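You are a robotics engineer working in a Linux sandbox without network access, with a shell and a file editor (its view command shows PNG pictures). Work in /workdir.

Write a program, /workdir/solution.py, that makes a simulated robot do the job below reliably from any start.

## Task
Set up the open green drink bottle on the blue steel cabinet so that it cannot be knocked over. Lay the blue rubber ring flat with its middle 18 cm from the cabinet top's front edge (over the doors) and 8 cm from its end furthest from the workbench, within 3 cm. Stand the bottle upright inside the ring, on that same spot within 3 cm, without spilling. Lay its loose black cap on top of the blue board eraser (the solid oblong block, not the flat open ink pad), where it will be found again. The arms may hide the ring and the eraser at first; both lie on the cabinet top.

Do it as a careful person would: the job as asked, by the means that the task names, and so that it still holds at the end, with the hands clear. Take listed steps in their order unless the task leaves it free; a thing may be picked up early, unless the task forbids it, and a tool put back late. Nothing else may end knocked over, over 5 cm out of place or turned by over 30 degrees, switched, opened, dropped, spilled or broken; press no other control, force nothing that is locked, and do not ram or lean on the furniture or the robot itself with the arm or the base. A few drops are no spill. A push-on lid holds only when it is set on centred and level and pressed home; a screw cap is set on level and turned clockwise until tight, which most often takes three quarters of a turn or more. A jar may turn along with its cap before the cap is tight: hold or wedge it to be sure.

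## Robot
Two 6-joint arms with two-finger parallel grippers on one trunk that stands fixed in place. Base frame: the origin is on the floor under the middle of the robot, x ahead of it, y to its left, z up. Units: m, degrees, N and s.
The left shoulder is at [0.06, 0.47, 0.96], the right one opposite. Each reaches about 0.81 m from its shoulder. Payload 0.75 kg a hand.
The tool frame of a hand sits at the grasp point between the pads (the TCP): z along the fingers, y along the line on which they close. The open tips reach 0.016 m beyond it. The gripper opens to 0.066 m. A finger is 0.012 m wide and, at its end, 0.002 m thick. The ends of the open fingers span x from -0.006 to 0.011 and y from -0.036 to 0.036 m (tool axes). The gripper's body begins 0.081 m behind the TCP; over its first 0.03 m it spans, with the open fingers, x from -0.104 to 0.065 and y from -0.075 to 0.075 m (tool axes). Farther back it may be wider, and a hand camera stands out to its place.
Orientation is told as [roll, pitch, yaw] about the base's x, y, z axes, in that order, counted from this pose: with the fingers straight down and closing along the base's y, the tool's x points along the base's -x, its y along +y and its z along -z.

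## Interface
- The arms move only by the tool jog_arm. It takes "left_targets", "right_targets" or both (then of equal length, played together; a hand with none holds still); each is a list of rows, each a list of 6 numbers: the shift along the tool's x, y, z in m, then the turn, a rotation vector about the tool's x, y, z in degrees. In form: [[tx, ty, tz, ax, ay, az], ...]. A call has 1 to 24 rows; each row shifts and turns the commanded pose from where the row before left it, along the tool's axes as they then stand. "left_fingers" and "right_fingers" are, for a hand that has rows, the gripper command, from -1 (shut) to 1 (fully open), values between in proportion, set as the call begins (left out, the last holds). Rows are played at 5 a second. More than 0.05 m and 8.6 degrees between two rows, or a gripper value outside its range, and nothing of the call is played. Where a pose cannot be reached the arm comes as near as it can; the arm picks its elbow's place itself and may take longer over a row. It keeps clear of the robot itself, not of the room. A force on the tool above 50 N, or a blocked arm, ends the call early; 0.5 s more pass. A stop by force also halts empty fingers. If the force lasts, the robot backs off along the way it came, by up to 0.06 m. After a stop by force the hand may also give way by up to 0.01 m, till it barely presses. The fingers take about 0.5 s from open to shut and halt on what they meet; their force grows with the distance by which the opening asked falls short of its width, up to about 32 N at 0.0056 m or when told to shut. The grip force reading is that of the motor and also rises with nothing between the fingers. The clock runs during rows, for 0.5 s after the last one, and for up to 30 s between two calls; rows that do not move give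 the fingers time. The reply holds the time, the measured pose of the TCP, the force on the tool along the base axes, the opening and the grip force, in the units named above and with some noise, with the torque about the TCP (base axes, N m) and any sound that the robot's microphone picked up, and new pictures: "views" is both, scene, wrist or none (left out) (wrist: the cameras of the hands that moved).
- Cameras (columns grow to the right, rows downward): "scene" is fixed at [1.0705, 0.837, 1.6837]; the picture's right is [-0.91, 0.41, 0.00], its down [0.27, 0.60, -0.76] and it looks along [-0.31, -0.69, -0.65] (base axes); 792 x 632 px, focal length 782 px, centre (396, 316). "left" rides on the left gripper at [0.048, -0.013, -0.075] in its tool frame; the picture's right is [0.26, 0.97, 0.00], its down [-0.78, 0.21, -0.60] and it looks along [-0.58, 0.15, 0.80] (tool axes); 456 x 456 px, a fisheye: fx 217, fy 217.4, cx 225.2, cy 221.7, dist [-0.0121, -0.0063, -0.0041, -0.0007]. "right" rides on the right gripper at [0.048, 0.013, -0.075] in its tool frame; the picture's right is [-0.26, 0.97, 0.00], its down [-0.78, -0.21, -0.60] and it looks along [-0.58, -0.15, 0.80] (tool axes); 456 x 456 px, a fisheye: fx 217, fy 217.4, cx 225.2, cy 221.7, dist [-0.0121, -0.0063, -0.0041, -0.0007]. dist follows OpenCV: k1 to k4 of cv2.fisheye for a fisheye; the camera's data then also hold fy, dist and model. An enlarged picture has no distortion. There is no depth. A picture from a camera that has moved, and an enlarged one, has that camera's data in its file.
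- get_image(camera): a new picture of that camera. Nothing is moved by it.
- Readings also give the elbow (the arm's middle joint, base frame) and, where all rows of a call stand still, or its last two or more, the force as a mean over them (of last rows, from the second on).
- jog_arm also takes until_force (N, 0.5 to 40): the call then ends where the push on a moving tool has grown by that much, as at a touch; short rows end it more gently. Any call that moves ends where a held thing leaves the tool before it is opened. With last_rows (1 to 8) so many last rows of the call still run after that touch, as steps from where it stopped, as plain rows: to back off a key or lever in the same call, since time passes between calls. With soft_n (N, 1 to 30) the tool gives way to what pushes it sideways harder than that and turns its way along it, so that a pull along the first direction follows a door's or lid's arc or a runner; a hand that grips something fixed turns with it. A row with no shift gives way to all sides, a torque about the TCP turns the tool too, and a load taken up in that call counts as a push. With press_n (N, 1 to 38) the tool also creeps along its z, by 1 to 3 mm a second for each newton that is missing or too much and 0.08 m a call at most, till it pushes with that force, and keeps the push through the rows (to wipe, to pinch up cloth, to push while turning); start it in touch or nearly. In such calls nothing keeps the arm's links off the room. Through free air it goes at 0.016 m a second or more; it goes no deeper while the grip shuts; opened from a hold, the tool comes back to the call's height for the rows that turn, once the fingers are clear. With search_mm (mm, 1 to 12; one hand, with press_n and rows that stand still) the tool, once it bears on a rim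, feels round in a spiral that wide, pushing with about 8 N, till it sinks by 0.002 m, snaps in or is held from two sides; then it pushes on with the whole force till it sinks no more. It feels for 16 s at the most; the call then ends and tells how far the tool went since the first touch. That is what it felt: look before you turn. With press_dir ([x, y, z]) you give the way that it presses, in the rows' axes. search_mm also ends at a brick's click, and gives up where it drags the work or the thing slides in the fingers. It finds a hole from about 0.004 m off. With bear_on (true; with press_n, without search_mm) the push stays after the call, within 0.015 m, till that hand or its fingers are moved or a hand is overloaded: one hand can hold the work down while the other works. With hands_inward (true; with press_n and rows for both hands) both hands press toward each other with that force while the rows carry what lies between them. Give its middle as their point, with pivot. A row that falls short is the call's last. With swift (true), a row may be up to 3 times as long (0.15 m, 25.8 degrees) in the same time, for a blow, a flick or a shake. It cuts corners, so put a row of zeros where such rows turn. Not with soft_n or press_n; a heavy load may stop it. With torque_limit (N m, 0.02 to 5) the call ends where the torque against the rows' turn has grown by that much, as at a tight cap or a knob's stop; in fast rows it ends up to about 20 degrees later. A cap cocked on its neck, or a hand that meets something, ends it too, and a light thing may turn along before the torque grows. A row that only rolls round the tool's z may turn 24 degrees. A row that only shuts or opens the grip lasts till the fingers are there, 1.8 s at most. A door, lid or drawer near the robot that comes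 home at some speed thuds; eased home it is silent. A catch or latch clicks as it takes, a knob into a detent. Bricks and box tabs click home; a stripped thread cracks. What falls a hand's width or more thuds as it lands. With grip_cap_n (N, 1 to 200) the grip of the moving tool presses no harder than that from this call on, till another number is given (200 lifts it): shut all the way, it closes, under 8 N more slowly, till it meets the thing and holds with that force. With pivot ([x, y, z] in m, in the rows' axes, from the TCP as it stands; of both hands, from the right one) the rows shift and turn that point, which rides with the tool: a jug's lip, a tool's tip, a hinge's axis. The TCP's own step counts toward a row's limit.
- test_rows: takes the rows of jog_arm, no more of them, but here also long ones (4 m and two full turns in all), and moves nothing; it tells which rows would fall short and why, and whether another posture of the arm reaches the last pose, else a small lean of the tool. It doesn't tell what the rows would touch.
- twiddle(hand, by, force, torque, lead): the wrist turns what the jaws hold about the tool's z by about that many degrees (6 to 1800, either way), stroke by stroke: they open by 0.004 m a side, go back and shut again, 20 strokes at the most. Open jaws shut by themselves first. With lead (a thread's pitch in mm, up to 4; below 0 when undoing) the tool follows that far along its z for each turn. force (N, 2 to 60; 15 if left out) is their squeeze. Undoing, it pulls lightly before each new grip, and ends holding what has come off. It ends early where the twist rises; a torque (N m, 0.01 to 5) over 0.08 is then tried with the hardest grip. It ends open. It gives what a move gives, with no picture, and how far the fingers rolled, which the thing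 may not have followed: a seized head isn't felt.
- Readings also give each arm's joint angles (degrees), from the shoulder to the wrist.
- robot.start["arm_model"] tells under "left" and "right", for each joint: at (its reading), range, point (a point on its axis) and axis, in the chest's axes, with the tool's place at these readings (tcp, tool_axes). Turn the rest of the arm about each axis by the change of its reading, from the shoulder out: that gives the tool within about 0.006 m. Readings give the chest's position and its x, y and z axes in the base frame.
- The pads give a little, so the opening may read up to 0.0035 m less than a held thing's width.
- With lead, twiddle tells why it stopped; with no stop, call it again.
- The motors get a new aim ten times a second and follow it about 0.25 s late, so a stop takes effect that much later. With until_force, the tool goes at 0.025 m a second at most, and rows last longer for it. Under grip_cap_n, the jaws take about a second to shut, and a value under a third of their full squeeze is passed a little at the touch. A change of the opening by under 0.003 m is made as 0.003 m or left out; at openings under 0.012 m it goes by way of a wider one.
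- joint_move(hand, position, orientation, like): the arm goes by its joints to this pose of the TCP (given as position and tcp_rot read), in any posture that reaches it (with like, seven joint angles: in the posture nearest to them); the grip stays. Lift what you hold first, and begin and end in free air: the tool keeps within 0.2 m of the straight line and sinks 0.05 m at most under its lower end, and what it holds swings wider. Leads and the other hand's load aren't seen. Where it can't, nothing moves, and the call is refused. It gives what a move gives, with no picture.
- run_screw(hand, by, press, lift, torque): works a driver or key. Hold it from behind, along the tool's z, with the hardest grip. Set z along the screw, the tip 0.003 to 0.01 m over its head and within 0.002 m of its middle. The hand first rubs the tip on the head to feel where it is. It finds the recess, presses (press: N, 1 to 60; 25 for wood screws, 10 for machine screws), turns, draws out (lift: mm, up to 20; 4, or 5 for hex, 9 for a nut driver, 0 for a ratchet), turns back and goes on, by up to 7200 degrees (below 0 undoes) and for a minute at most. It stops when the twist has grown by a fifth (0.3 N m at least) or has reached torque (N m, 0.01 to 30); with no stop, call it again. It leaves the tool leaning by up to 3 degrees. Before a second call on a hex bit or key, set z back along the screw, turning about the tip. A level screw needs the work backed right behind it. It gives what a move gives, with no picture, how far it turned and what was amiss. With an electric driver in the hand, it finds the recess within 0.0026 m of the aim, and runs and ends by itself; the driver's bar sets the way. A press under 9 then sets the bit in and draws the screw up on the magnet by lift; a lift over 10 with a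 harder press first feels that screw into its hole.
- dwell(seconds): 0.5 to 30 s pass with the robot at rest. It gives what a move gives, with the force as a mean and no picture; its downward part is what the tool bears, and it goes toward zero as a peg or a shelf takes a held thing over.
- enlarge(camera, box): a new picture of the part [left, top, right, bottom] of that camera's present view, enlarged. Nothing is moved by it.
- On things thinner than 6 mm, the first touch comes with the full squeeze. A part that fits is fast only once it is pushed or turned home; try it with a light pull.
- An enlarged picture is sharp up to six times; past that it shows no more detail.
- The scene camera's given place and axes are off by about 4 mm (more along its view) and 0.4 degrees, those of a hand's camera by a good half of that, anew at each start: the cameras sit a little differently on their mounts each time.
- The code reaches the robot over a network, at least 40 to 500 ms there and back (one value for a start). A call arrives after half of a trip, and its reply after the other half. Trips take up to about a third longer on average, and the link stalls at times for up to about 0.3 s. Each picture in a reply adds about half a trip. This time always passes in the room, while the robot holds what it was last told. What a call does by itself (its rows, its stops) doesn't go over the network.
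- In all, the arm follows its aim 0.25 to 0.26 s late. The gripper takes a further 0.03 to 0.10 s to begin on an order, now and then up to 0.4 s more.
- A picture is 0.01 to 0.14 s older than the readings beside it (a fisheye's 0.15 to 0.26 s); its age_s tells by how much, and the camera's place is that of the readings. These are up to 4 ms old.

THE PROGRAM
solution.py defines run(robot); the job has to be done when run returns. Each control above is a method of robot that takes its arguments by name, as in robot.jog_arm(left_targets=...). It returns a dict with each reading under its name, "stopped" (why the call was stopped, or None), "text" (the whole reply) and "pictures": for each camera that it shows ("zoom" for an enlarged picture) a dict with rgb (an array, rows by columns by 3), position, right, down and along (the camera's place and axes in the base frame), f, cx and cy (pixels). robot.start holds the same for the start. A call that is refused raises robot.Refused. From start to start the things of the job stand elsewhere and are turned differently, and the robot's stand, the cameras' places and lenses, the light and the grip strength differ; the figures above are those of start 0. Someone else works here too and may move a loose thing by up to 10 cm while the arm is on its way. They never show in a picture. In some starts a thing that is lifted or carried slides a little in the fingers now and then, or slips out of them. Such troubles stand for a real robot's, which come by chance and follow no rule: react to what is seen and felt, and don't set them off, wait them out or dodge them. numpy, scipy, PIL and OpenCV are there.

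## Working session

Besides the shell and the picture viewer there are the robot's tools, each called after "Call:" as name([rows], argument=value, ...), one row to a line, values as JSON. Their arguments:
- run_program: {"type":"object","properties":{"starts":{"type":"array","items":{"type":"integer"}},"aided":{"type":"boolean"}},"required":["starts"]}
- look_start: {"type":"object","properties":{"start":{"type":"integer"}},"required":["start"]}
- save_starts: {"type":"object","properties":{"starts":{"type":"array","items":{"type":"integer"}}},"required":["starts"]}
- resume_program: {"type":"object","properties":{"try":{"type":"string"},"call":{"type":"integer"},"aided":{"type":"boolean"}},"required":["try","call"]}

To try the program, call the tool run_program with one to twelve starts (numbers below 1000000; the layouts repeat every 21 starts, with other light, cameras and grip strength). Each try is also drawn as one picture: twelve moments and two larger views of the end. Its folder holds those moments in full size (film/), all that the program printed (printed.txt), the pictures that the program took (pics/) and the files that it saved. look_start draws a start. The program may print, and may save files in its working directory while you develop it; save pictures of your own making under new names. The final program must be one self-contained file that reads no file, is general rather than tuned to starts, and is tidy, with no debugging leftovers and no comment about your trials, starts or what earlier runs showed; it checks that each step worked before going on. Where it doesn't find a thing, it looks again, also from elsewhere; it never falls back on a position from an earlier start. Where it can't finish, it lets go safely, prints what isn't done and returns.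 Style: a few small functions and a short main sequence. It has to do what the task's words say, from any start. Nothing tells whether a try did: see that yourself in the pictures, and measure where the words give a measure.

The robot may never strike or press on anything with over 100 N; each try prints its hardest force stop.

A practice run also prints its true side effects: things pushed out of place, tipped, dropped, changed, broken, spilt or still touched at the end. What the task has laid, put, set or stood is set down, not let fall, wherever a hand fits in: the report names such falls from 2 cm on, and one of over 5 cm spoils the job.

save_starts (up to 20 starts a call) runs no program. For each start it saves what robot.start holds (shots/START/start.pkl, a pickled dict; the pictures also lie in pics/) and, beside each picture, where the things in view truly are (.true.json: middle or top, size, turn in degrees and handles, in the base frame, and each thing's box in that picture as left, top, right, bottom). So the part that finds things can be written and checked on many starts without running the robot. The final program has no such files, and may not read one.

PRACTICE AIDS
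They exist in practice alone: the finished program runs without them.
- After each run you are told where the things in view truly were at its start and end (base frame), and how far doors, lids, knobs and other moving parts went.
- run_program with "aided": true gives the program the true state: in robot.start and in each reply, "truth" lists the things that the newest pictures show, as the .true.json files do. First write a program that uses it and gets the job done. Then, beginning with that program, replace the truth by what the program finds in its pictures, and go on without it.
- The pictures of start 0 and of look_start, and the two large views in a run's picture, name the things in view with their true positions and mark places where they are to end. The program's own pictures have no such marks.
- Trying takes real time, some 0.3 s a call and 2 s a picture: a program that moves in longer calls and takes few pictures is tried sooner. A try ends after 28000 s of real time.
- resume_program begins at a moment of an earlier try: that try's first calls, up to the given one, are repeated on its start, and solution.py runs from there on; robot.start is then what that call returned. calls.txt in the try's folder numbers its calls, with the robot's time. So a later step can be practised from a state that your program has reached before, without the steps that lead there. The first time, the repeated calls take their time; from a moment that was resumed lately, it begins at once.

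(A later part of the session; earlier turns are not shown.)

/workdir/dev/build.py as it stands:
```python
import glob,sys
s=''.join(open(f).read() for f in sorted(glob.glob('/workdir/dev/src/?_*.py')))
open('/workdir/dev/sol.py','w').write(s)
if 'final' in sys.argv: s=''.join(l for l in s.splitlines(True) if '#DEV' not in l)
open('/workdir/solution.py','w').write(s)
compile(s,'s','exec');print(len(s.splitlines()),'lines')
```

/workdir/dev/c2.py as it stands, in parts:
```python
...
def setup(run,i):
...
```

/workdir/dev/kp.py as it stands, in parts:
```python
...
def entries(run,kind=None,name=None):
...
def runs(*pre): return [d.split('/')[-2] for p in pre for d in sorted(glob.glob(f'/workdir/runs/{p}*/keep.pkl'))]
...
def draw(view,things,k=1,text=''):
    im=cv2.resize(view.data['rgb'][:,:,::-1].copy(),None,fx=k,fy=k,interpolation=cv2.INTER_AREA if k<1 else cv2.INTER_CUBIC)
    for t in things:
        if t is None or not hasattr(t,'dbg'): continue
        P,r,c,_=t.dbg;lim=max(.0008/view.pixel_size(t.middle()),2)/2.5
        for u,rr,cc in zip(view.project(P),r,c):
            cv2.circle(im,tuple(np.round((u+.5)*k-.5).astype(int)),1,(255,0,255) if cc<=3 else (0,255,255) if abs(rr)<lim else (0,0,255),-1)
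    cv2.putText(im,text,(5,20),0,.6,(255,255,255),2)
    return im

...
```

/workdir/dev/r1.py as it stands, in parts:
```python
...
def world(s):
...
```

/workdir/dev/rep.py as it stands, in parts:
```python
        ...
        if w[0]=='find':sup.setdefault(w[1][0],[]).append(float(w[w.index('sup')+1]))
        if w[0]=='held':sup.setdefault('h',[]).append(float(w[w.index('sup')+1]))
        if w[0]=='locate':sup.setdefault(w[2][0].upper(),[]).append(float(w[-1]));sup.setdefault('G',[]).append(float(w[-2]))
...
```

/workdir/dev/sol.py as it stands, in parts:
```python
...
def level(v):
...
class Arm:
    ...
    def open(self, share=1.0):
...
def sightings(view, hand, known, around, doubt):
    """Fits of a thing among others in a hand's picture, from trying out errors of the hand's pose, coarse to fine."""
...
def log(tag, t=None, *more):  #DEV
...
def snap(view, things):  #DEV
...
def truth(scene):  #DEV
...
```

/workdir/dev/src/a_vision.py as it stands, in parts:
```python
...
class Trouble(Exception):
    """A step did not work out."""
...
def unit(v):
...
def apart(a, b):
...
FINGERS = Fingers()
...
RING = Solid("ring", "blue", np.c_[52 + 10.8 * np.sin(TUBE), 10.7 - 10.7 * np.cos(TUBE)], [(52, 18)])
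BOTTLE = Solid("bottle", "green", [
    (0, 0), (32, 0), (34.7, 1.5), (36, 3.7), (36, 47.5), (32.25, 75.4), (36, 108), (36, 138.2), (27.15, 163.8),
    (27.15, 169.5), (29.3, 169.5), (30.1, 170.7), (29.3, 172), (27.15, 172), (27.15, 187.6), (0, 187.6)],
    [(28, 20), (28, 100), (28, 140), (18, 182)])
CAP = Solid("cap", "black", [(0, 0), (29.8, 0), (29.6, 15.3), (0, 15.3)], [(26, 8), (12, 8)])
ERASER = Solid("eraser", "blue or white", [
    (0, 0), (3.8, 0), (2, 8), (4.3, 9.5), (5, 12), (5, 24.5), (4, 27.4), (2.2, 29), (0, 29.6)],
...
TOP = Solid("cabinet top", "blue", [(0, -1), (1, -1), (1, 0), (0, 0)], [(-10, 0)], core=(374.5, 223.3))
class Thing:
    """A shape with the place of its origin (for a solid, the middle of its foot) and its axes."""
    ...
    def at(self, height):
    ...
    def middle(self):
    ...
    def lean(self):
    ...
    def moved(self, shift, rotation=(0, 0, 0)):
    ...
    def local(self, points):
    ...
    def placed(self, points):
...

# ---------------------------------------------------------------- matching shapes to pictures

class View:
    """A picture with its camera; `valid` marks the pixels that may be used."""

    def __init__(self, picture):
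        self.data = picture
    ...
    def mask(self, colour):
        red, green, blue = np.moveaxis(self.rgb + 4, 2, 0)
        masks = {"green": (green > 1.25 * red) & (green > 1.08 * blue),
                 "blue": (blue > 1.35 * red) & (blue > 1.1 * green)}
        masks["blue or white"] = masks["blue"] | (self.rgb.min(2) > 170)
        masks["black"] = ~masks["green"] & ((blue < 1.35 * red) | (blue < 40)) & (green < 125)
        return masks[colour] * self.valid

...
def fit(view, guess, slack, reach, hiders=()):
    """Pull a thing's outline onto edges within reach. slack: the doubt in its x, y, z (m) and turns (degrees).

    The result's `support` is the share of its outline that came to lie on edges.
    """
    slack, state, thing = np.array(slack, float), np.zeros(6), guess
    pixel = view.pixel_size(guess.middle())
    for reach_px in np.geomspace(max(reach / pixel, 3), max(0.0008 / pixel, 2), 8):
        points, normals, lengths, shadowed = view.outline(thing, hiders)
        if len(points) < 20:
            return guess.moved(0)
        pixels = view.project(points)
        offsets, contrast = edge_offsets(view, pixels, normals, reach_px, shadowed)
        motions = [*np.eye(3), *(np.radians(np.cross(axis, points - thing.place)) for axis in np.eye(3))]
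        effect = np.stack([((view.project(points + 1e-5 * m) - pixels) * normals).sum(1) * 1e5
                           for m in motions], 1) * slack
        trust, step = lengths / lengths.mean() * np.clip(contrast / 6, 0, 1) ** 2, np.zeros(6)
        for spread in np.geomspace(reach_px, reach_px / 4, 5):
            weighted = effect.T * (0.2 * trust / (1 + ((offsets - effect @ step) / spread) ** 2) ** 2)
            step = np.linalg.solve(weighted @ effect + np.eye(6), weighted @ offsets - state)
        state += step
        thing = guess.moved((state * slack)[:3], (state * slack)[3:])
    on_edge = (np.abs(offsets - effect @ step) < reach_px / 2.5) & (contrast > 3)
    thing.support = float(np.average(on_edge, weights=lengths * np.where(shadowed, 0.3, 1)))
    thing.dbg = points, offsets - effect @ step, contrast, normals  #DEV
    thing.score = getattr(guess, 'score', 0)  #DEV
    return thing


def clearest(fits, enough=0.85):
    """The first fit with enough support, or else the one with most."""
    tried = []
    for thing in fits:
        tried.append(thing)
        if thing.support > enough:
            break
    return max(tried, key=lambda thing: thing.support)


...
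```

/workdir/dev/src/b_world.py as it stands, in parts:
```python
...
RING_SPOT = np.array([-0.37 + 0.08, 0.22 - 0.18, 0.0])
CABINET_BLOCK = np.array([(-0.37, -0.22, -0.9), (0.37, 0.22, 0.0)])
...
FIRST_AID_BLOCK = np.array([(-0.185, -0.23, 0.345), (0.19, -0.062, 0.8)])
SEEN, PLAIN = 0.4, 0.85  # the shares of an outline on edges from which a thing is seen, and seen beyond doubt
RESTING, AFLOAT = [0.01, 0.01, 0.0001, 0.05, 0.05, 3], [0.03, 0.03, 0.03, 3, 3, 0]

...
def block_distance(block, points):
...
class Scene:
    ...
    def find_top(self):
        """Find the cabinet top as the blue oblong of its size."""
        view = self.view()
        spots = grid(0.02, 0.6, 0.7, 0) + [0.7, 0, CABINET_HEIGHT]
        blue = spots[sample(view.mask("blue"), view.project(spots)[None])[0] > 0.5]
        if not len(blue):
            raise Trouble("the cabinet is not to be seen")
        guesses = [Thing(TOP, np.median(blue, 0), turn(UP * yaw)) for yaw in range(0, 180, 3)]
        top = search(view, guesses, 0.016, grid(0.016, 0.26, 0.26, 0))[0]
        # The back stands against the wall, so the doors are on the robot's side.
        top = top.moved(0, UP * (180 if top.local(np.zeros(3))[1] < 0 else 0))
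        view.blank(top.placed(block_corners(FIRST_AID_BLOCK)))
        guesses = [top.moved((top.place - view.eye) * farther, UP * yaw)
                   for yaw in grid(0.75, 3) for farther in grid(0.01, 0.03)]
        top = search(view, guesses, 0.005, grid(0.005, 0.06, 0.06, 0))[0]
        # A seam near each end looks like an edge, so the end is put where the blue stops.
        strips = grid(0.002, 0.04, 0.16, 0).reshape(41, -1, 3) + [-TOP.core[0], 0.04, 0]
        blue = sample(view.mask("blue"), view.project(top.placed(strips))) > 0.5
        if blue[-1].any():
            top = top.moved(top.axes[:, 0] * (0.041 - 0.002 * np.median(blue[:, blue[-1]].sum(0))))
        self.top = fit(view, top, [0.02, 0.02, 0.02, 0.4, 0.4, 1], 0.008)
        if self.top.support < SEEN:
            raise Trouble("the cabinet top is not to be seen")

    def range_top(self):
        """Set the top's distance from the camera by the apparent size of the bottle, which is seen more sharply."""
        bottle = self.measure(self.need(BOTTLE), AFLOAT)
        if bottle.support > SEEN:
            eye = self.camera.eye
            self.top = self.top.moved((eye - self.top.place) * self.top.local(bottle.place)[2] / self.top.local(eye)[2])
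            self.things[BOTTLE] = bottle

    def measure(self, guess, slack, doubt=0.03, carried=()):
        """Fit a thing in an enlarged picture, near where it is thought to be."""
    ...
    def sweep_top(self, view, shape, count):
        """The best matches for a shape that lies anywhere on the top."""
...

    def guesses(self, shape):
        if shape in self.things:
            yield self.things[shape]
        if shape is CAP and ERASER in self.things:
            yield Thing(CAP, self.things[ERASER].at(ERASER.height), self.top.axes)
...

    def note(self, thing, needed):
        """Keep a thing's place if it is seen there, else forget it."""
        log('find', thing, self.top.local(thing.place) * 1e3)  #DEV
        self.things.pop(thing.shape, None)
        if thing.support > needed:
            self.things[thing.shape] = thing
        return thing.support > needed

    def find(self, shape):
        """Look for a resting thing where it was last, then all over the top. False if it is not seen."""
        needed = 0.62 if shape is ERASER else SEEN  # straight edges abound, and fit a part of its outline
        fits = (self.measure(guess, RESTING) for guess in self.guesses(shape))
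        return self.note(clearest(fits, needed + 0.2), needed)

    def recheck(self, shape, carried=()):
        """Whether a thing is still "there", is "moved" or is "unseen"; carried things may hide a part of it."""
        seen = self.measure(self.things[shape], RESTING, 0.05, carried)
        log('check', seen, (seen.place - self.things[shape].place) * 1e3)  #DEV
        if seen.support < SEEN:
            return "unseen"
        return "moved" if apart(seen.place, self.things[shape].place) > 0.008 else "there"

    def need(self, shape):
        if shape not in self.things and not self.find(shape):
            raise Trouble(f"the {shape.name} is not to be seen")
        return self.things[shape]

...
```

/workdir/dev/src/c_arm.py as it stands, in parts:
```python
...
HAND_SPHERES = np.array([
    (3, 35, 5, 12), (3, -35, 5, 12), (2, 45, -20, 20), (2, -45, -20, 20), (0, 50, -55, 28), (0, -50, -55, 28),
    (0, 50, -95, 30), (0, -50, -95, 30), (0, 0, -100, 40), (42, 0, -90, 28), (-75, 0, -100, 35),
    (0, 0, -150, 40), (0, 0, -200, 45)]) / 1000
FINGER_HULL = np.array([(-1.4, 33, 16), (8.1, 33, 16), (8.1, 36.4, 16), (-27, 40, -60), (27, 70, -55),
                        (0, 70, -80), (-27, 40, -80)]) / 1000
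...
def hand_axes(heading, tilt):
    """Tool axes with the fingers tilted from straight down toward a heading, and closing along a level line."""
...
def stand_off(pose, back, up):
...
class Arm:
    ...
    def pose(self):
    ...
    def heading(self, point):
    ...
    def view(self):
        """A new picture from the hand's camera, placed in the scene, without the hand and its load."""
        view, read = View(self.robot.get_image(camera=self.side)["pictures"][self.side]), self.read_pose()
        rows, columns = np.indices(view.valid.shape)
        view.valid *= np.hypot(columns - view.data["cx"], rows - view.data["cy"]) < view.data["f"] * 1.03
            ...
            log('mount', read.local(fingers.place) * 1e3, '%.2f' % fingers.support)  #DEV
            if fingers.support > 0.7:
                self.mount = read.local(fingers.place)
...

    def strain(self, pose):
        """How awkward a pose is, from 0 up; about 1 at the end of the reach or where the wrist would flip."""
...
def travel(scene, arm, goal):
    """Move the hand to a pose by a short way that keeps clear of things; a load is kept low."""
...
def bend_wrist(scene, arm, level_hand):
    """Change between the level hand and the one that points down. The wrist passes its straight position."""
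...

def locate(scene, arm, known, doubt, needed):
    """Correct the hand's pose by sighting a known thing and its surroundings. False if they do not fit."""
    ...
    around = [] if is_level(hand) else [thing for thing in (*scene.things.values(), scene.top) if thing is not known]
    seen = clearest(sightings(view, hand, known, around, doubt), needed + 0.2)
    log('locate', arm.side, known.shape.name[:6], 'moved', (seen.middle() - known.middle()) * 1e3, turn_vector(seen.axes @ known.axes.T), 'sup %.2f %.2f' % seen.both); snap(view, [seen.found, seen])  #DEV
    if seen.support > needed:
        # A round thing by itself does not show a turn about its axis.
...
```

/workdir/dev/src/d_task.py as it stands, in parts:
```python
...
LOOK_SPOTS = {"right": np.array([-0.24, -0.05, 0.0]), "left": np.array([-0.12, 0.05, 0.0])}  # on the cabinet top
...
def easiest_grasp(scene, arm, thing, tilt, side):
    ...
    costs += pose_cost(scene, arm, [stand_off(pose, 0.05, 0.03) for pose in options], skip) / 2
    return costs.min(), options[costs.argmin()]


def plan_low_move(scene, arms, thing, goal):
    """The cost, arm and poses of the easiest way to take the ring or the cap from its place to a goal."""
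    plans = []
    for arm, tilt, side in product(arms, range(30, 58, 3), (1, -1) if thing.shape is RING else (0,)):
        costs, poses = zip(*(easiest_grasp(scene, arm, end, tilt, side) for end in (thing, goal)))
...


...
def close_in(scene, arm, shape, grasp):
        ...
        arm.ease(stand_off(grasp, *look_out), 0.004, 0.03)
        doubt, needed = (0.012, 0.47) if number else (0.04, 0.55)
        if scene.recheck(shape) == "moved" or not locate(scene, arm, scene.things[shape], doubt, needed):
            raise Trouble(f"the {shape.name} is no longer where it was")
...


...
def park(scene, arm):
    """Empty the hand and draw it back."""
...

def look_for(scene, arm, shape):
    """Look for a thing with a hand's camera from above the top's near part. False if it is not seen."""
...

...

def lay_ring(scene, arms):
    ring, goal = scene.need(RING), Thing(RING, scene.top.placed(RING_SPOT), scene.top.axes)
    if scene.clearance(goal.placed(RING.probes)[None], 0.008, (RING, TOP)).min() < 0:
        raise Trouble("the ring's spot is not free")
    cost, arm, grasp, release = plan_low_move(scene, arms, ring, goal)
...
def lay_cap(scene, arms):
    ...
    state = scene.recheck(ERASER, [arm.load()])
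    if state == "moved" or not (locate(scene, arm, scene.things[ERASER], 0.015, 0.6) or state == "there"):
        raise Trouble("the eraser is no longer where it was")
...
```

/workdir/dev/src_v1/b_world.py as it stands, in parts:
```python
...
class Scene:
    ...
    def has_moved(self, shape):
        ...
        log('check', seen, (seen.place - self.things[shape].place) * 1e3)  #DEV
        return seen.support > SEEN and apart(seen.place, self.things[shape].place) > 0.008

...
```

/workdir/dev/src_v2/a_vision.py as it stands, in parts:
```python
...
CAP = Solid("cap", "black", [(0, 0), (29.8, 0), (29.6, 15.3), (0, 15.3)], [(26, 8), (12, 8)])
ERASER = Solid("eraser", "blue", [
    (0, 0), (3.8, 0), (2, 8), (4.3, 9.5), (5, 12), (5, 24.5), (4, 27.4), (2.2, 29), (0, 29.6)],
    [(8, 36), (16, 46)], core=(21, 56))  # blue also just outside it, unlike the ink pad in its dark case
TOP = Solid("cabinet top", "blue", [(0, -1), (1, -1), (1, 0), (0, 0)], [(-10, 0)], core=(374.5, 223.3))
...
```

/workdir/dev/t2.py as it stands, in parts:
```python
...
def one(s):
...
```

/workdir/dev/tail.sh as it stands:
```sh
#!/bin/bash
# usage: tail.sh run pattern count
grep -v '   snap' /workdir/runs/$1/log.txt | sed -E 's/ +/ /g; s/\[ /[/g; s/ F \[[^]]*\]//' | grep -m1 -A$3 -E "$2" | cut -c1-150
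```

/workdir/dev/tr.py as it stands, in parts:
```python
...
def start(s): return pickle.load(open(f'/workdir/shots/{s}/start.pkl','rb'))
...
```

View /workdir/dev/a.png

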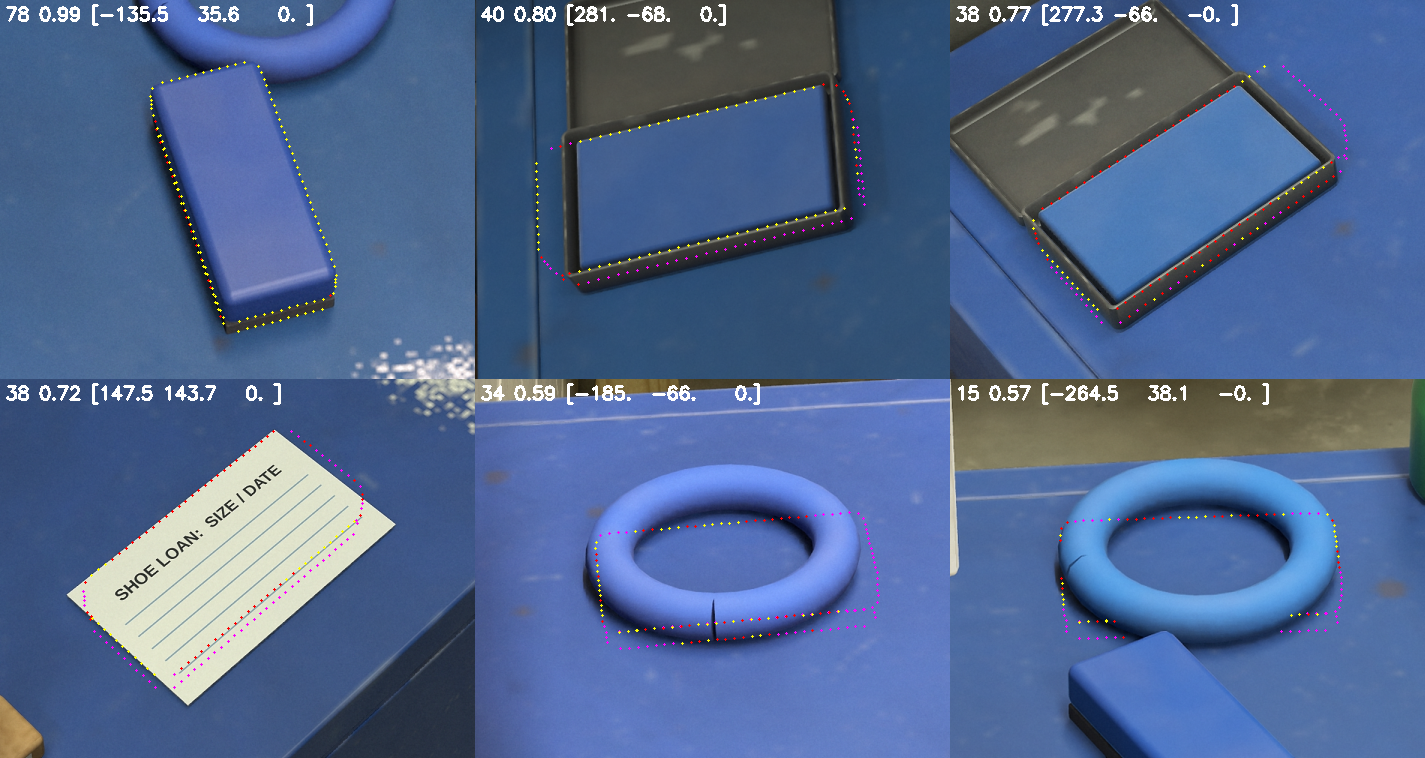

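```bash
cd /workdir/dev && python3 - <<'EOF'
p='src/a_vision.py';s=open(p).read()
s=s.replace('''        masks["blue or white"] = masks["blue"] | (self.rgb.min(2) > 170)
''','')
s=s.replace('"eraser", "blue or white"','"eraser", "blue"')
s=s.replace("[(8, 36), (16, 46)], core=(21, 56))  # probed just outside it, where the ink pad has its dark case","[(8, 36), (16, 46)], core=(21, 56))  # blue also just outside it, unlike the ink pad in its dark case")
s=s.replace("max(0.0008 / pixel, 2)","max(0.0018 / pixel, 2)")
open(p,'w').write(s)
EOF
python3 build.py; sed -i 's/max(.0008/max(.0018/' kp.py
cat > c4.py <<'EOF'
from c3 import *
def job(key):
    v,sc,hand,known,others,around,doubt=setup(*key)
    S=list(sightings(v,hand,known,around,max(doubt,.025)));b=max(S,key=lambda s:sum(s.both))
    far=lambda s:apart(s.middle(),b.middle())>.005
    w=max([s for s in S if far(s)],key=lambda s:s.support,default=None)
    return key,known.shape.name,doubt,b.both,w.both if w else (0,0),1e3*apart(w.middle(),b.middle()) if w else 0
if __name__=='__main__':
    J=[(r,i) for r in runs(*sys.argv[1:]) for i,e in enumerate(entries(r,'locate')) if len(e[7])==4 and e[6]!='cabinet top']
    O=Pool(2).map(job,J,1);pickle.dump(O,open('c4.pkl','wb'))
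    for g in sorted({o[1:3] for o in O}):
        G=[o for o in O if o[1:3]==g];print(g,len(G))
        print('   best ',' '.join('%s:%.0f/%.0f'%(o[0][0][-2:],o[3][0]*100,o[3][1]*100) for o in sorted(G,key=lambda o:min(o[3]))[:8]))
        print('   wrong',' '.join('%s:%.0f/%.0f(%.0f)'%(o[0][0][-2:],o[4][0]*100,o[4][1]*100,o[5]) for o in sorted(G,key=lambda o:-min(o[4]))[:8]))
EOF
time python3 c4.py 016 018
```

```text
1128 lines
('bottle', 0.012) 48
   best  26:84/84 27:85/85 31:87/85 43:87/85 30:86/87 25:87/86 33:86/87 42:87/87
   wrong 33:79/81(5) 32:78/76(8) 27:73/74(8) 29:72/74(6) 39:71/72(9) 32:69/71(9) 36:70/68(8) 27:67/68(7)
('bottle', 0.04) 24
   best  36:89/88 22:89/89 35:90/92 26:90/92 42:90/91 30:91/92 31:92/94 27:94/93
   wrong 23:76/76(7) 36:69/70(5) 35:69/71(5) 45:67/68(5) 33:67/65(17) 44:57/60(7) 37:56/56(14) 31:56/55(16)
('cap', 0.012) 26
   best  35:74/92 25:75/86 27:81/93 46:81/91 37:81/86 30:88/83 28:92/84 42:90/84
   wrong 22:74/68(9) 22:69/68(10) 37:83/67(7) 24:64/69(7) 27:54/77(7) 32:73/52(27) 21:56/52(7) 33:51/59(6)
('cap', 0.04) 28
   best  22:82/92 35:93/85 42:94/85 38:93/85 22:86/92 29:87/91 44:93/88 39:93/88
   wrong 44:79/78(6) 31:66/60(7) 28:62/60(6) 32:69/57(7) 22:68/56(9) 22:72/55(6) 35:67/55(5) 22:54/53(10)
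('eraser', 0.015) 24
   best  21:83/83 42:86/84 33:87/85 22:86/93 39:92/87 27:87/88 37:89/90 22:90/92
   wrong 35:80/88(20) 22:77/74(7) 37:74/77(8) 32:77/73(12) 25:74/73(13) 46:74/73(12) 38:73/75(6) 21:73/72(6)
('ring', 0.012) 25
   best  43:79/88 23:81/93 22:82/94 26:86/82 21:83/85 22:84/96 35:86/93 36:88/88
   wrong 27:68/67(7) 39:65/60(5) 29:50/59(10) 22:71/47(6) 42:58/46(6) 33:74/44(25) 22:62/43(8) 44:66/42(6)
('ring', 0.04) 28
   best  42:59/31 27:71/40 30:73/89 27:85/79 21:79/86 43:80/92 22:81/90 31:90/81
   wrong 27:60/55(6) 26:60/50(6) 33:56/48(5) 25:47/51(5) 37:64/47(9) 28:63/46(7) 29:45/45(13) 39:43/47(17)
real	7m36.873s
user	14m0.139s
sys	0m54.507s
```

```bash
cd /workdir/dev && cat > r3.py <<'EOF'
from r1 import *
D=[]
for s in range(20):
    sc,arms=world(s);D.append([1e3*apart(level(t.place),level(a.shoulder)) for t in sc.things.values() for a in arms])
D=np.array(D);np.set_printoptions(precision=0)
for k,n in enumerate(('ring','cap','eraser','bottle')):print(n,np.sort(D[:,2*k:2*k+2].min(1)))
EOF
python3 r3.py
```

```text
ring [621. 638. 651. 657. 665. 669. 682. 683. 689. 691. 693. 697. 697. 698. 699. 701. 727. 727. 744. 756.]
cap [478. 483. 488. 503. 518. 524. 526. 541. 551. 552. 563. 565. 567. 570. 571. 572. 579. 594. 612. 643.]
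eraser [644. 645. 645. 659. 682. 692. 693. 704. 711. 719. 722. 726. 730. 732. 736. 741. 747. 751. 753. 760.]
bottle [468. 492. 495. 509. 523. 528. 534. 537. 546. 548. 551. 552. 565. 566. 571. 574. 588. 590. 602. 613.]
```

```bash
cd /workdir/dev && python3 - <<'EOF'
p='src/b_world.py';s=open(p).read()
s=s.replace("SEEN, PLAIN = 0.4, 0.85  # the shares of an outline on edges from which a thing is seen, and seen beyond doubt\n","")
i,j=s.index("    def guesses(self, shape):"),s.index("    def recheck(")
s=s[:i]+'''    def guesses(self, shape):
        if shape in self.things:
            yield self.things[shape]
        if shape is CAP and ERASER in self.things:
            yield Thing(CAP, self.things[ERASER].at(ERASER.height), self.top.axes)
        yield from self.sweep_top(self.view(), shape, 5)

    def note(self, thing):
        """Keep a fit if it is good enough. Any oblong fits much of the eraser, so a new place of it must be plain."""
        log('find', thing, self.top.local(thing.place) * 1e3)  #DEV
        stayed = thing.shape in self.things and apart(self.things[thing.shape].place, thing.place) < 0.015
        seen = thing.support > (PLAIN if thing.shape is ERASER and not stayed else SEEN)
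        if seen:
            self.things[thing.shape] = thing
        return seen

    def find(self, shape):
        """Look for a resting thing where it was last, then all over the top. False if it is not seen."""
        if not any(self.note(self.measure(guess, RESTING)) for guess in self.guesses(shape)):
            self.things.pop(shape, None)
        return shape in self.things

'''+s[j:]
s=s.replace('''        if self.top.support < SEEN:
            raise Trouble("the cabinet top is not to be seen")''','''        log('top', top)  #DEV
        if top.support < 0.4:
            raise Trouble("the cabinet top is not to be seen")
        self.top = top''').replace("self.top = fit(view, top, [0.02","top = fit(view, top, [0.02")
open(p,'w').write(s)

p='src/a_vision.py';s=open(p).read()
s=s.replace('''matching shapes to pictures

''','''matching shapes to pictures

SEEN, PLAIN = 0.62, 0.83  # the shares of an outline on edges from which a thing is seen, and seen beyond doubt


''')
i=s.index('def clearest(')
s=s[:i]+'''def clearest(fits):
    """The first fit that is plain, or else the one with most support."""
    tried = []
    for thing in fits:
        tried.append(thing)
        if thing.support > PLAIN:
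            break
    return max(tried, key=lambda thing: thing.support)


def best_fit(view, guesses, slack, reach, hiders=()):
    return clearest(fit(view, guess, slack, reach, hiders) for guess in guesses)
'''
open(p,'w').write(s)

p='src/c_arm.py';s=open(p).read()
s=s.replace("def locate(scene, arm, known, doubt, needed):","def locate(scene, arm, known, doubt):").replace("around, doubt), needed + 0.2)","around, doubt))").replace("seen.support > needed","seen.support > SEEN")
s=s.replace("fingers.support > 0.7","fingers.support > PLAIN")
open(p,'w').write(s)

p='src/d_task.py';s=open(p).read()
s=s.replace('''        doubt, needed = (0.012, 0.47) if number else (0.04, 0.55)
''','').replace("scene.things[shape], doubt, needed)","scene.things[shape], 0.012 if number else 0.04)").replace("0.015, 0.6) or","0.015) or")
i,j=s.index("def look_for("),s.index("def lay_ring(")
s=s[:i]+'''def look_down(scene, arm, missing):
    """Let a hand locate itself from above the top's near part, and look for missing things from there."""
    spot = scene.top.placed(LOOK_SPOTS[arm.side])
    bend_wrist(scene, arm, False)
    travel(scene, arm, stand_off(Thing(FINGERS, spot, hand_axes(arm.heading(spot), 40)), 0.2, 0.245))
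    if locate(scene, arm, scene.top, 0.04):
        for shape in missing:
            view = arm.view()
            scene.note(best_fit(view, scene.sweep_top(view, shape, 5), RESTING, 0.008, scene.others(shape)))
            snap(view, [t for t in scene.things.values() if t.shape is shape])  #DEV
    park(scene, arm)


def survey(scene, arms):
    """Draw the hands back and find the things. The hands look too at first, and if the scene camera misses one."""
    for arm in arms:
        park(scene, arm)
    first = scene.top is None
    if first:
        scene.find_top()
        scene.range_top()
    missing = [shape for shape in (BOTTLE, ERASER, RING, CAP) if not scene.find(shape)]
    for arm in arms:
        missing = [shape for shape in missing if shape not in scene.things]
        if first or missing:
            look_down(scene, arm, missing)
    truth(scene)  #DEV


'''+s[j:]
s=s.replace('''    ring, goal = scene.need(RING), Thing(RING, scene.top.placed(RING_SPOT), scene.top.axes)
''','''    ring, goal = scene.need(RING), Thing(RING, scene.top.placed(RING_SPOT), scene.top.axes)
    scene.need(BOTTLE)  # to keep clear of it
''')
s=s.replace('''    return costs.min(), options[costs.argmin()]''','''    cameras = scene.top.local(np.array([pose.placed(CAMERA_SPHERE[:3]) for pose in options]))
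    costs += 100 * (block_distance(CABINET_BLOCK, cameras) < CAMERA_SPHERE[3])
    return costs.min(), options[costs.argmin()]''')
s=s.replace("range(30, 58, 3)","range(30, 67, 3)")
open(p,'w').write(s)

p='src/c_arm.py';s=open(p).read()
s=s.replace('''(0, 0, -100, 40), (42, 0, -90, 28), (-75, 0, -100, 35),
    (0, 0, -150, 40), (0, 0, -200, 45)]) / 1000
''','''(0, 0, -100, 40), (-75, 0, -100, 35), (0, 0, -150, 40),
    (0, 0, -200, 45), (42, 0, -90, 28)]) / 1000
CAMERA_SPHERE = HAND_SPHERES[-1]
''')
open(p,'w').write(s)

p='src/b_world.py';s=open(p).read()
s=s.replace('''        bottle = self.measure(self.need(BOTTLE), AFLOAT)
        if bottle.support > SEEN:''','''        bottle = clearest(self.measure(guess, AFLOAT) for guess in self.guesses(BOTTLE))
        log('range', bottle, self.top.local(bottle.place) * 1e3)  #DEV
        if bottle.support > SEEN:''')
s=s.replace("        if shape not in self.things and not self.find(shape):","        if shape not in self.things:")
open(p,'w').write(s)
EOF
python3 build.py; cat > r4.py <<'EOF'
from r1 import *
for s in (4,13,12,8,3):
  for far in (0,.015,.03):
    sc,arms=world(s);sc.things[RING]=Thing(RING,sc.top.placed(RING_SPOT));sc.things[BOTTLE]=Thing(BOTTLE,sc.top.placed(RING_SPOT))
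    e=sc.things[ERASER];e=sc.things[ERASER]=e.moved(unit(level(e.place-arms[0].shoulder))*far)
    c,arm,g,r=plan_low_move(sc,arms,sc.things[CAP],Thing(CAP,e.at(.03)))
    print(s,'%.3f %.2f'%(apart(level(e.place),level(arm.shoulder)),c),arm.side,round(180-g.lean()),'%.2f %.2f'%(arm.strain(g),arm.strain(r)),round(np.degrees(np.arctan2(g.axes[1,2],g.axes[0,2]))-arm.heading(g.place)),end=' | ')
  print()
print(tr.start(0)['arm_model']['left']['range'])
EOF
python3 r4.py; grep -h '^mount' /workdir/runs/01[68]*/log.txt | awk '{print $NF}' | sort | head -12 | tr '\n' ' '
```

```text
1140 lines
4 0.760 0.69 left 57 0.01 0.21 -15 | 4 0.775 1.22 left 63 0.01 0.26 -20 | 4 0.790 2.43 left 66 0.00 1.12 -25 | 
13 0.753 0.52 left 57 0.00 0.04 -15 | 13 0.768 0.95 left 60 0.00 0.27 15 | 13 0.783 1.72 left 66 0.00 0.46 20 | 
12 0.741 0.33 left 54 0.01 0.02 -15 | 12 0.756 0.61 left 57 0.00 0.13 20 | 12 0.771 1.12 left 63 0.00 0.15 -25 | 
8 0.747 0.66 left 57 0.00 0.06 20 | 8 0.762 1.06 left 60 0.00 0.16 20 | 8 0.777 1.65 left 66 0.00 0.26 -25 | 
3 0.751 0.52 left 57 0.01 0.03 -15 | 3 0.766 0.91 left 60 0.00 0.21 20 | 3 0.781 1.65 left 66 0.00 0.38 -25 | 
[[-175.0, 175.0], [-104.0, 70.0], [0.0, 0.0], [2.0, 178.0], [-175.0, 175.0], [-105.0, 126.0], [-175.0, 175.0]]
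0.82 0.86 0.87 0.88 0.88 0.89 0.90 0.91 0.91 0.91 0.91 0.92 
```

```bash
cd /workdir/dev && python3 build.py && sed -i 's/range(30, 67, 3)/(range(30, 67, 3) if thing.shape is RING else [66])/' /workdir/solution.py && sed -i "s/        if w\[0\]=='held'/        if w[0] in('top','range'):sup.setdefault(w[0][:2],[]).append(float(w[w.index('sup')+1]))\n        if w[0]=='mount':sup.setdefault('m',[]).append(float(w[-1]))\n        if w[0]=='locate' and w[2]=='cabine':w[2]='T'\n&/" rep.py
```

```text
1140 lines
```

Call:
run_program(starts=[46,55,54,50,66,57], aided=true)

```text
start 46: the program ran to its end; ended at 237 s after 147 calls; force stops 0; side effects: none; picture: runs/019_start46/film.png
truly, at the start (base frame, m): ball ring middle [0.645, -0.146, 0.907], turned 136.0 degrees; steel cabinet top top [0.796, 0.093, 0.896], turned -139.0 degrees; drink bottle middle [0.429, 0.012, 0.99], turned -167.0 degrees; lid middle [0.518, 0.092, 0.904], turned 131.0 degrees; board eraser middle [0.691, 0.047, 0.911], turned 72.0 degrees
truly, at the end (base frame, m): ball ring middle [0.554, -0.068, 0.907], turned 149.0 degrees; steel cabinet top top [0.796, 0.093, 0.896], turned -139.0 degrees; drink bottle middle [0.555, -0.066, 0.99], turned 180.0 degrees; lid middle [0.689, 0.048, 0.934], turned 151.0 degrees; board eraser middle [0.691, 0.047, 0.911], turned 72.0 degrees
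truly, parts that move: right steel cabinet door turns from 0 (shut) to 105 (open) degrees: 0 at the start, 0 to 0 on the way, 0 at the end
Done.

start 55: the program ran to its end; ended at 245 s after 153 calls; force stops 0; side effects: none; picture: runs/019_start55/film.png
truly, at the start (base frame, m): ball ring middle [0.708, -0.141, 0.911], turned 33.0 degrees; steel cabinet top top [0.831, 0.048, 0.9], turned -141.0 degrees; drink bottle middle [0.451, -0.012, 0.994], turned -52.0 degrees; lid middle [0.553, 0.058, 0.908], turned 129.0 degrees; board eraser middle [0.714, 0.098, 0.915], turned 53.0 degrees
truly, at the end (base frame, m): ball ring middle [0.582, -0.103, 0.911], turned 52.0 degrees; steel cabinet top top [0.831, 0.048, 0.9], turned -141.0 degrees; drink bottle middle [0.582, -0.103, 0.994], turned -67.0 degrees; lid middle [0.713, 0.098, 0.938], turned 143.0 degrees; board eraser middle [0.715, 0.098, 0.915], turned 53.0 degrees
truly, parts that move: right steel cabinet door turns from 0 (shut) to 105 (open) degrees: 0 at the start, 0 to 0 on the way, 0 at the end
Done.

start 54: the program ran to its end; ended at 228 s after 156 calls; force stops 0; side effects: none; picture: runs/019_start54/film.png
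truly, at the start (base frame, m): ball ring middle [0.677, -0.033, 0.914], turned -135.0 degrees; steel cabinet top top [0.784, 0.232, 0.903], turned -132.0 degrees; drink bottle middle [0.429, 0.099, 0.997], turned 143.0 degrees; lid middle [0.509, 0.196, 0.911], turned 138.0 degrees; board eraser middle [0.721, 0.135, 0.918], turned -16.0 degrees
truly, at the end (base frame, m): ball ring middle [0.568, 0.045, 0.914], turned -109.0 degrees; steel cabinet top top [0.784, 0.232, 0.903], turned -132.0 degrees; drink bottle middle [0.57, 0.044, 0.997], turned 130.0 degrees; lid middle [0.719, 0.135, 0.941], turned 159.0 degrees; board eraser middle [0.721, 0.135, 0.918], turned -16.0 degrees
truly, parts that move: right steel cabinet door turns from 0 (shut) to 105 (open) degrees: 0 at the start, 0 to 0 on the way, 0 at the end
Done.

start 50: the program ran to its end; ended at 220 s after 151 calls; force stops 0; side effects: none; picture: runs/019_start50/film.png
truly, at the start (base frame, m): ball ring middle [0.641, -0.095, 0.909], turned 130.0 degrees; steel cabinet top top [0.813, 0.166, 0.899], turned -140.0 degrees; drink bottle middle [0.462, 0.097, 0.992], turned -173.0 degrees; lid middle [0.536, 0.169, 0.906], turned 130.0 degrees; board eraser middle [0.695, 0.077, 0.913], turned -119.0 degrees
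truly, at the end (base frame, m): ball ring middle [0.572, 0.01, 0.909], turned 154.0 degrees; steel cabinet top top [0.813, 0.166, 0.899], turned -140.0 degrees; drink bottle middle [0.573, 0.01, 0.992], turned 177.0 degrees; lid middle [0.694, 0.078, 0.936], turned 135.0 degrees; board eraser middle [0.695, 0.077, 0.913], turned -119.0 degrees
Done.

start 66: the program ran to its end; ended at 181 s after 143 calls; force stops 0; side effects: none; picture: runs/019_start66/film.png
truly, at the start (base frame, m): ball ring middle [0.626, -0.149, 0.914], turned -37.0 degrees; steel cabinet top top [0.781, 0.108, 0.903], turned -137.0 degrees; drink bottle middle [0.409, 0.015, 0.997], turned 153.0 degrees; lid middle [0.503, 0.098, 0.911], turned 133.0 degrees; board eraser middle [0.67, 0.032, 0.918], turned -1.0 degrees
truly, at the end (base frame, m): ball ring middle [0.544, -0.06, 0.914], turned -15.0 degrees; steel cabinet top top [0.781, 0.108, 0.903], turned -137.0 degrees; drink bottle middle [0.547, -0.058, 0.997], turned 139.0 degrees; lid middle [0.669, 0.033, 0.941], turned 146.0 degrees; board eraser middle [0.671, 0.032, 0.918], turned -1.0 degrees
truly, parts that move: right steel cabinet door turns from 0 (shut) to 105 (open) degrees: 0 at the start, 0 to 0 on the way, 0 at the end
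Done.

start 57: the program ran to its end; ended at 246 s after 188 calls; force stops 0; side effects: none; picture: runs/019_start57/film.png
truly, at the start (base frame, m): ball ring middle [0.632, -0.086, 0.903], turned -50.0 degrees; steel cabinet top top [0.748, 0.205, 0.893], turned -129.0 degrees; drink bottle middle [0.394, 0.053, 0.987], turned -44.0 degrees; lid middle [0.474, 0.159, 0.901], turned 141.0 degrees; board eraser middle [0.639, 0.109, 0.908], turned -13.0 degrees
truly, at the end (base frame, m): ball ring middle [0.53, 0.016, 0.903], turned 3.0 degrees; steel cabinet top top [0.748, 0.205, 0.893], turned -129.0 degrees; drink bottle middle [0.532, 0.017, 0.987], turned -55.0 degrees; lid middle [0.639, 0.11, 0.931], turned 156.0 degrees; board eraser middle [0.639, 0.109, 0.908], turned -13.0 degrees
truly, parts that move: right steel cabinet door turns from 0 (shut) to 105 (open) degrees: 0 at the start, 0 to 0 on the way, 0 at the end
Trouble: the ring is no longer where it was
Done.
```

```bash
cd /workdir/dev && python3 rep.py 019; ./tail.sh 019_start46 "^plan cap" 45 | grep -v -E 'check|locate|mount|shift' | cut -c1-130
```

```text
46 | B88 C80 E96 G87 R91 T97 b91 c31 e99 h82 m98 r92 ra92 to98 | plan r0.00 l1.24 | worst 0.02 | sh 23 tw 3.0 | lean 1.1 | err r3 b4 c2 e0 | slid -0 | tr 0
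50 | B88 C83 E95 G76 R76 T98 b91 c20 e99 h86 m94 r95 ra96 to97 | plan r0.01 l1.29 | worst 0.11 | sh 27 tw 3.7 | lean 1.3 | err r7 b8 c1 e0 | slid -7 | tr 0
54 | B87 C86 E80 G77 R88 T97 b94 c33 e97 h90 m96 r94 ra95 to98 | plan r0.35 l1.23 | worst 0.19 | sh 33 tw 7.5 | lean 0.8 | err r8 b10 c2 e0 | slid -0 | tr 0
55 | B85 C80 E86 G75 R91 T98 b85 c38 e94 h80 m95 r97 ra89 to97 | plan r0.03 l1.23 | worst 0.06 | sh 42 tw 11.2 | lean 0.6 | err r2 b2 c2 e1 | slid -0 | tr 0
57 | B85 C89 E94 G54 R35 T98 b95 c22 e99 h90 m98 r25 ra95 to87 | plan r0.01 r1.89 r0.32 l1.24 | worst 0.25 | sh 23 tw 4.0 | lean 1.0 | err r12 b12 c1 e0 | slid -1 | tr 1
66 | B86 C84 E64 G71 R84 T97 b96 c25 e99 h90 m93 r94 ra96 to95 | plan r0.01 l1.24 | worst 0.02 | sh 12 tw 3.3 | lean 0.6 | err r2 b6 c2 e1 | slid -2 | tr 0
plan cap left 1.24 [66. -25.3 0. ] [66. -10.1 0.4]
travel left [-385.9 488.8 268.4] [-385.9 488.8 268.4] [-195.3 233.8 77.2] [-195.3 233.8 77.2] worst 0.00
 . 174.7 l n22 miss [-2.1 -0.4 -3.7] at [494.1 140.2 966.9] q [25 18 0 107 95 35 -114] gap 66.1 
 . 176.0 l n2 miss [-2.1 -0.4 -3.7] at [494.1 140.2 966.9] q [25 18 0 107 95 35 -114] gap 66.1 
 . 177.2 l n2 miss [-0.6 -0.2 -1.6] at [495.6 140.4 969. ] q [25 18 0 107 95 36 -114] gap 66.1 
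 . 181.7 l n4 miss [2.1 1.3 1.4] at [500.8 135.9 951.7] q [25 21 0 107 100 36 -119] gap 66.1 
 . 183.3 l n4 miss [1.3 2.3 -0.5] at [503.1 131.2 931.2] q [26 24 0 106 104 36 -123] gap 66.1 
 . 192.5 l n3 miss [-0.4 0.1 0.6] at [507.9 119.5 926.2] q [26 26 0 104 104 36 -123] gap 66.1 
 . 194.0 l n3 miss [-0.8 0.6 -0.3] at [512.6 108.2 919.8] q [28 28 0 102 105 35 -123] gap 66.1 
 . 195.5 l n3 miss [-0.1 -0.5 1.1] at [518.5 95.3 915.6] q [29 31 0 99 105 34 -122] gap 66.1 
at grasp [-1.2 -0.3 -0.1]
 truth ring [-288.3 37.3 11. ] t0 ttle [-286.2 38.1 94. ] t0 lid [-210.5 181.6 8. ] t0 aser [-109.4 34.2 15. ] t0
 . 199.8 l n6 miss [1.1 -0.4 -0.6] at [519.6 95.1 914.6] q [29 31 0 99 106 34 -122] gap 58.9 
gap 0.0589
 . 201.6 l n4 miss [0.6 -1.1 -1.7] at [520.2 94. 928.9] q [29 30 0 98 102 34 -118] gap 58.9 
travel left [-209.2 183.6 31.2] [-209.2 183.6 31.2] [-111.4 54. 81.6] [-111.4 54. 81.6] worst 0.00
 . 205.7 l n16 miss [0.5 1.5 -4.7] at [679.3 62.5 976. ] q [30 50 0 50 42 20 -43] gap 58.9 
believed cap [-110.2 49.4 67.6] eraser [-109.8 32.9 14.8]
 truth ring [-288.3 37.3 11. ] t0 ttle [-286.2 38.1 94. ] t0 lid [-108.4 50.5 72. ] t0 aser [-109.4 34.2 15. ] t0
believed2 cap [-109.6 47. 71.9]
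travel left [-109.4 52.5 81.2] [-109.4 52.5 81.2] [-109.5 38.1 68.6] [-109.5 38.1 68.6] worst 0.02
 . 211.9 l n7 miss [1.9 1.1 -3.7] at [690.8 52.6 959.8] q [30 56 0 41 37 23 -38] gap 58.9 
 . 213.6 l n4 miss [0.7 1.2 -6.9] at [689.6 52.7 942.6] q [30 56 0 43 39 21 -40] gap 58.9 
 . 215.1 l n3 miss [-0.7 -0.6 -4. ] at [688.2 50.9 945.5] q [30 56 0 43 39 22 -41] gap 58.9 
 . 216.3 l n2 miss [-1. -1.2 -2.1] at [687.9 50.3 947.4] q [30 56 0 42 39 22 -40] gap 58.9 
 . 219.0 l n9 miss [-0.9 -1.5 5.9] at [688. 50. 942.4] q [30 56 0 44 43 20 -45] gap 58.9 
 truth ring [-288.3 37.3 11. ] t0 ttle [-286.2 38.1 94. ] t0 lid [-110.3 36.2 38. ] t0 aser [-109.4 34.2 15. ] t0
 . 222.5 l n3 miss [-0.2 -0.8 3.3] at [688.7 50.7 939.8] q [30 57 0 44 43 20 -45] gap 66.1 
 . 225.6 l n11 miss [-1.5 -2.7 5.7] at [658.5 75.9 990.5] q [29 43 0 61 53 18 -55] gap 66.1 
travel left [-116.2 76.2 95.9] [-116.2 76.2 95.9] [-387.4 487.1 269.7] [-387.4 487.1 269.7] worst 0.00
 . 231.3 l n24 miss [69.8 -19.9 -15.3] at [252.3 187.4 1144.6] q [55 -14 0 91 2 84 -7] gap 66.1 
 . 233.1 l n5 miss [1.3 -3.6 10.9] at [183.8 203.7 1170.8] q [65 -16 0 86 0 99 0] gap 66.1 
 . 234.2 l n0 miss [0.2 -1.6 -2.2] at [182.7 205.7 1157.7] q [65 -16 0 89 0 98 0] gap 66.1 
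find bottle [568.9 -80.1 894.1] lean 0.5 sup 0.92 sc 0.00 [-287.1 35.7 -0. ]
find eraser [704.9 33.7 894.8] lean 0.5 sup 0.99 sc 0.67 [-109.8 31.9 -0. ]
find ring [567.1 -81.4 894.1] lean 0.5 sup 0.96 sc 0.00 [-289.3 36. -0. ]
find cap [702.9 34.5 924.4] lean 0.5 sup 0.91 sc 0.00 [-110.7 33.5 29.6]
```

```bash
cd /workdir/dev && ./tail.sh 019_start66 "believed cap" 6; grep -B1 -A3 -E 'at grasp|locate left eraser' /workdir/runs/019_start66/log.txt | grep snap | tr '\n' ' ';  grep -B1 -A3 -E 'at grasp' /workdir/runs/019_start46/log.txt | grep snap | tr '\n' ' '; echo; ./tail.sh 019_start57 "TROUBLE" 60 | grep -v '^ \. ' | grep -E 'ring|pull' | cut -c1-100; ls /workdir/runs/019_start46/film
```

```text
believed cap [-132.2 34.6 69.1] eraser [-133. 19.1 14.8]
 truth ring [-287.9 38.8 11. ] t0 ttle [-284.3 38.2 94. ] t0 lid [-132.2 37.1 63. ] t2 aser [-133. 20.1 15. ] t0
check eraser [663.9 32.7 897.7] lean 0.1 sup 0.93 sc 0.63 [-0. -0. -0.]
locate left eraser moved [2.2 0.1 -2.5] [-3.1 -2.1 -1.3] sup 0.71 0.64
 shift [-7.4 -4.8 1.4] twist [0.8 3.1 0.3]
believed2 cap [-134.7 32.3 72.6]
travel left [-134.2 37.6 80.9] [-134.2 37.6 80.9] [-132.3 25. 67.2] [-132.3 25. 67.2] worst 0.00
   snap 5    snap 6    snap 12    snap 13    snap 16    snap 17    snap 18    snap 5    snap 6    snap 12    snap 13    snap 16    snap 17 
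TROUBLE the ring is no longer where it was
find ring [653.8 -66.6 885.4] lean 0.0 sup 0.25 sc 0.08 [-267.1 -100.4 -0. ]
find ring [719.6 -51.2 885.4] lean 0.0 sup 0.99 sc 0.59 [-213.6 -141.6 -0. ]
 truth ring [-213.8 -139.6 10. ] t0 ttle [-340.9 179.5 94. ] t0 lid [-208.2 184. 8. ] t0 aser [-143.
plan ring right 1.89 [57. 16.5 77.4] [57. 36.7 0. ]
pull 1.2032295543302602 right 49.0
check ring [719.6 -51.2 885.4] lean 0.0 sup 0.99 sc 0.59 [-0. -0. -0.]
locate right ring moved [-4.2 2.3 2.4] [0.4 0.3 0.5] sup 0.89 0.86
check ring [719.6 -51.2 885.4] lean 0.0 sup 0.99 sc 0.59 [0. -0. -0.]
locate right ring moved [1.1 -0.1 -0.7] [0. -0.1 -0.1] sup 0.88 0.84
 truth ring [-213.1 -140.4 10. ] t0 ttle [-340.9 179.5 94. ] t0 lid [-208.2 184. 8. ] t0 aser [-143.
 truth ring [-247.7 -131.1 10. ] t0 ttle [-340.9 179.5 94. ] t0 lid [-208.2 184. 8. ] t0 aser [-143.
find ring [691.7 -72.3 885.4] lean 0.0 sup 0.98 sc 0.49 [-247.5 -133.4 -0. ]
 truth ring [-247.7 -131.1 10. ] t0 ttle [-340.9 179.5 94. ] t0 lid [-208.2 184. 8. ] t0 aser [-143.
plan ring right 0.32 [51. -26.6 2.7] [51. 14.4 0. ]
check ring [691.7 -72.3 885.4] lean 0.1 sup 0.98 sc 0.49 [-0. -0. -0.]
locate right ring moved [-5.1 8.6 -1.8] [1.3 0.9 2.1] sup 0.90 0.86
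check ring [691.7 -72.4 885.4] lean 0.1 sup 0.95 sc 0.49 [-0. -0.1 -0. ]
locate right ring moved [1.9 -1.2 0.2] [-0.2 -0.6 -0.2] sup 0.91 0.86
 truth ring [-247.7 -131.1 10. ] t0 ttle [-340.9 179.5 94. ] t0 lid [-208.2 184. 8. ] t0 aser [-143.
00_0s.png
01_12s.png
02_32s.png
03_53s.png
04_73s.png
05_94s.png
06_109s.png
07_130s.png
08_149s.png
09_179s.png
10_219s.png
11_237s.png
```

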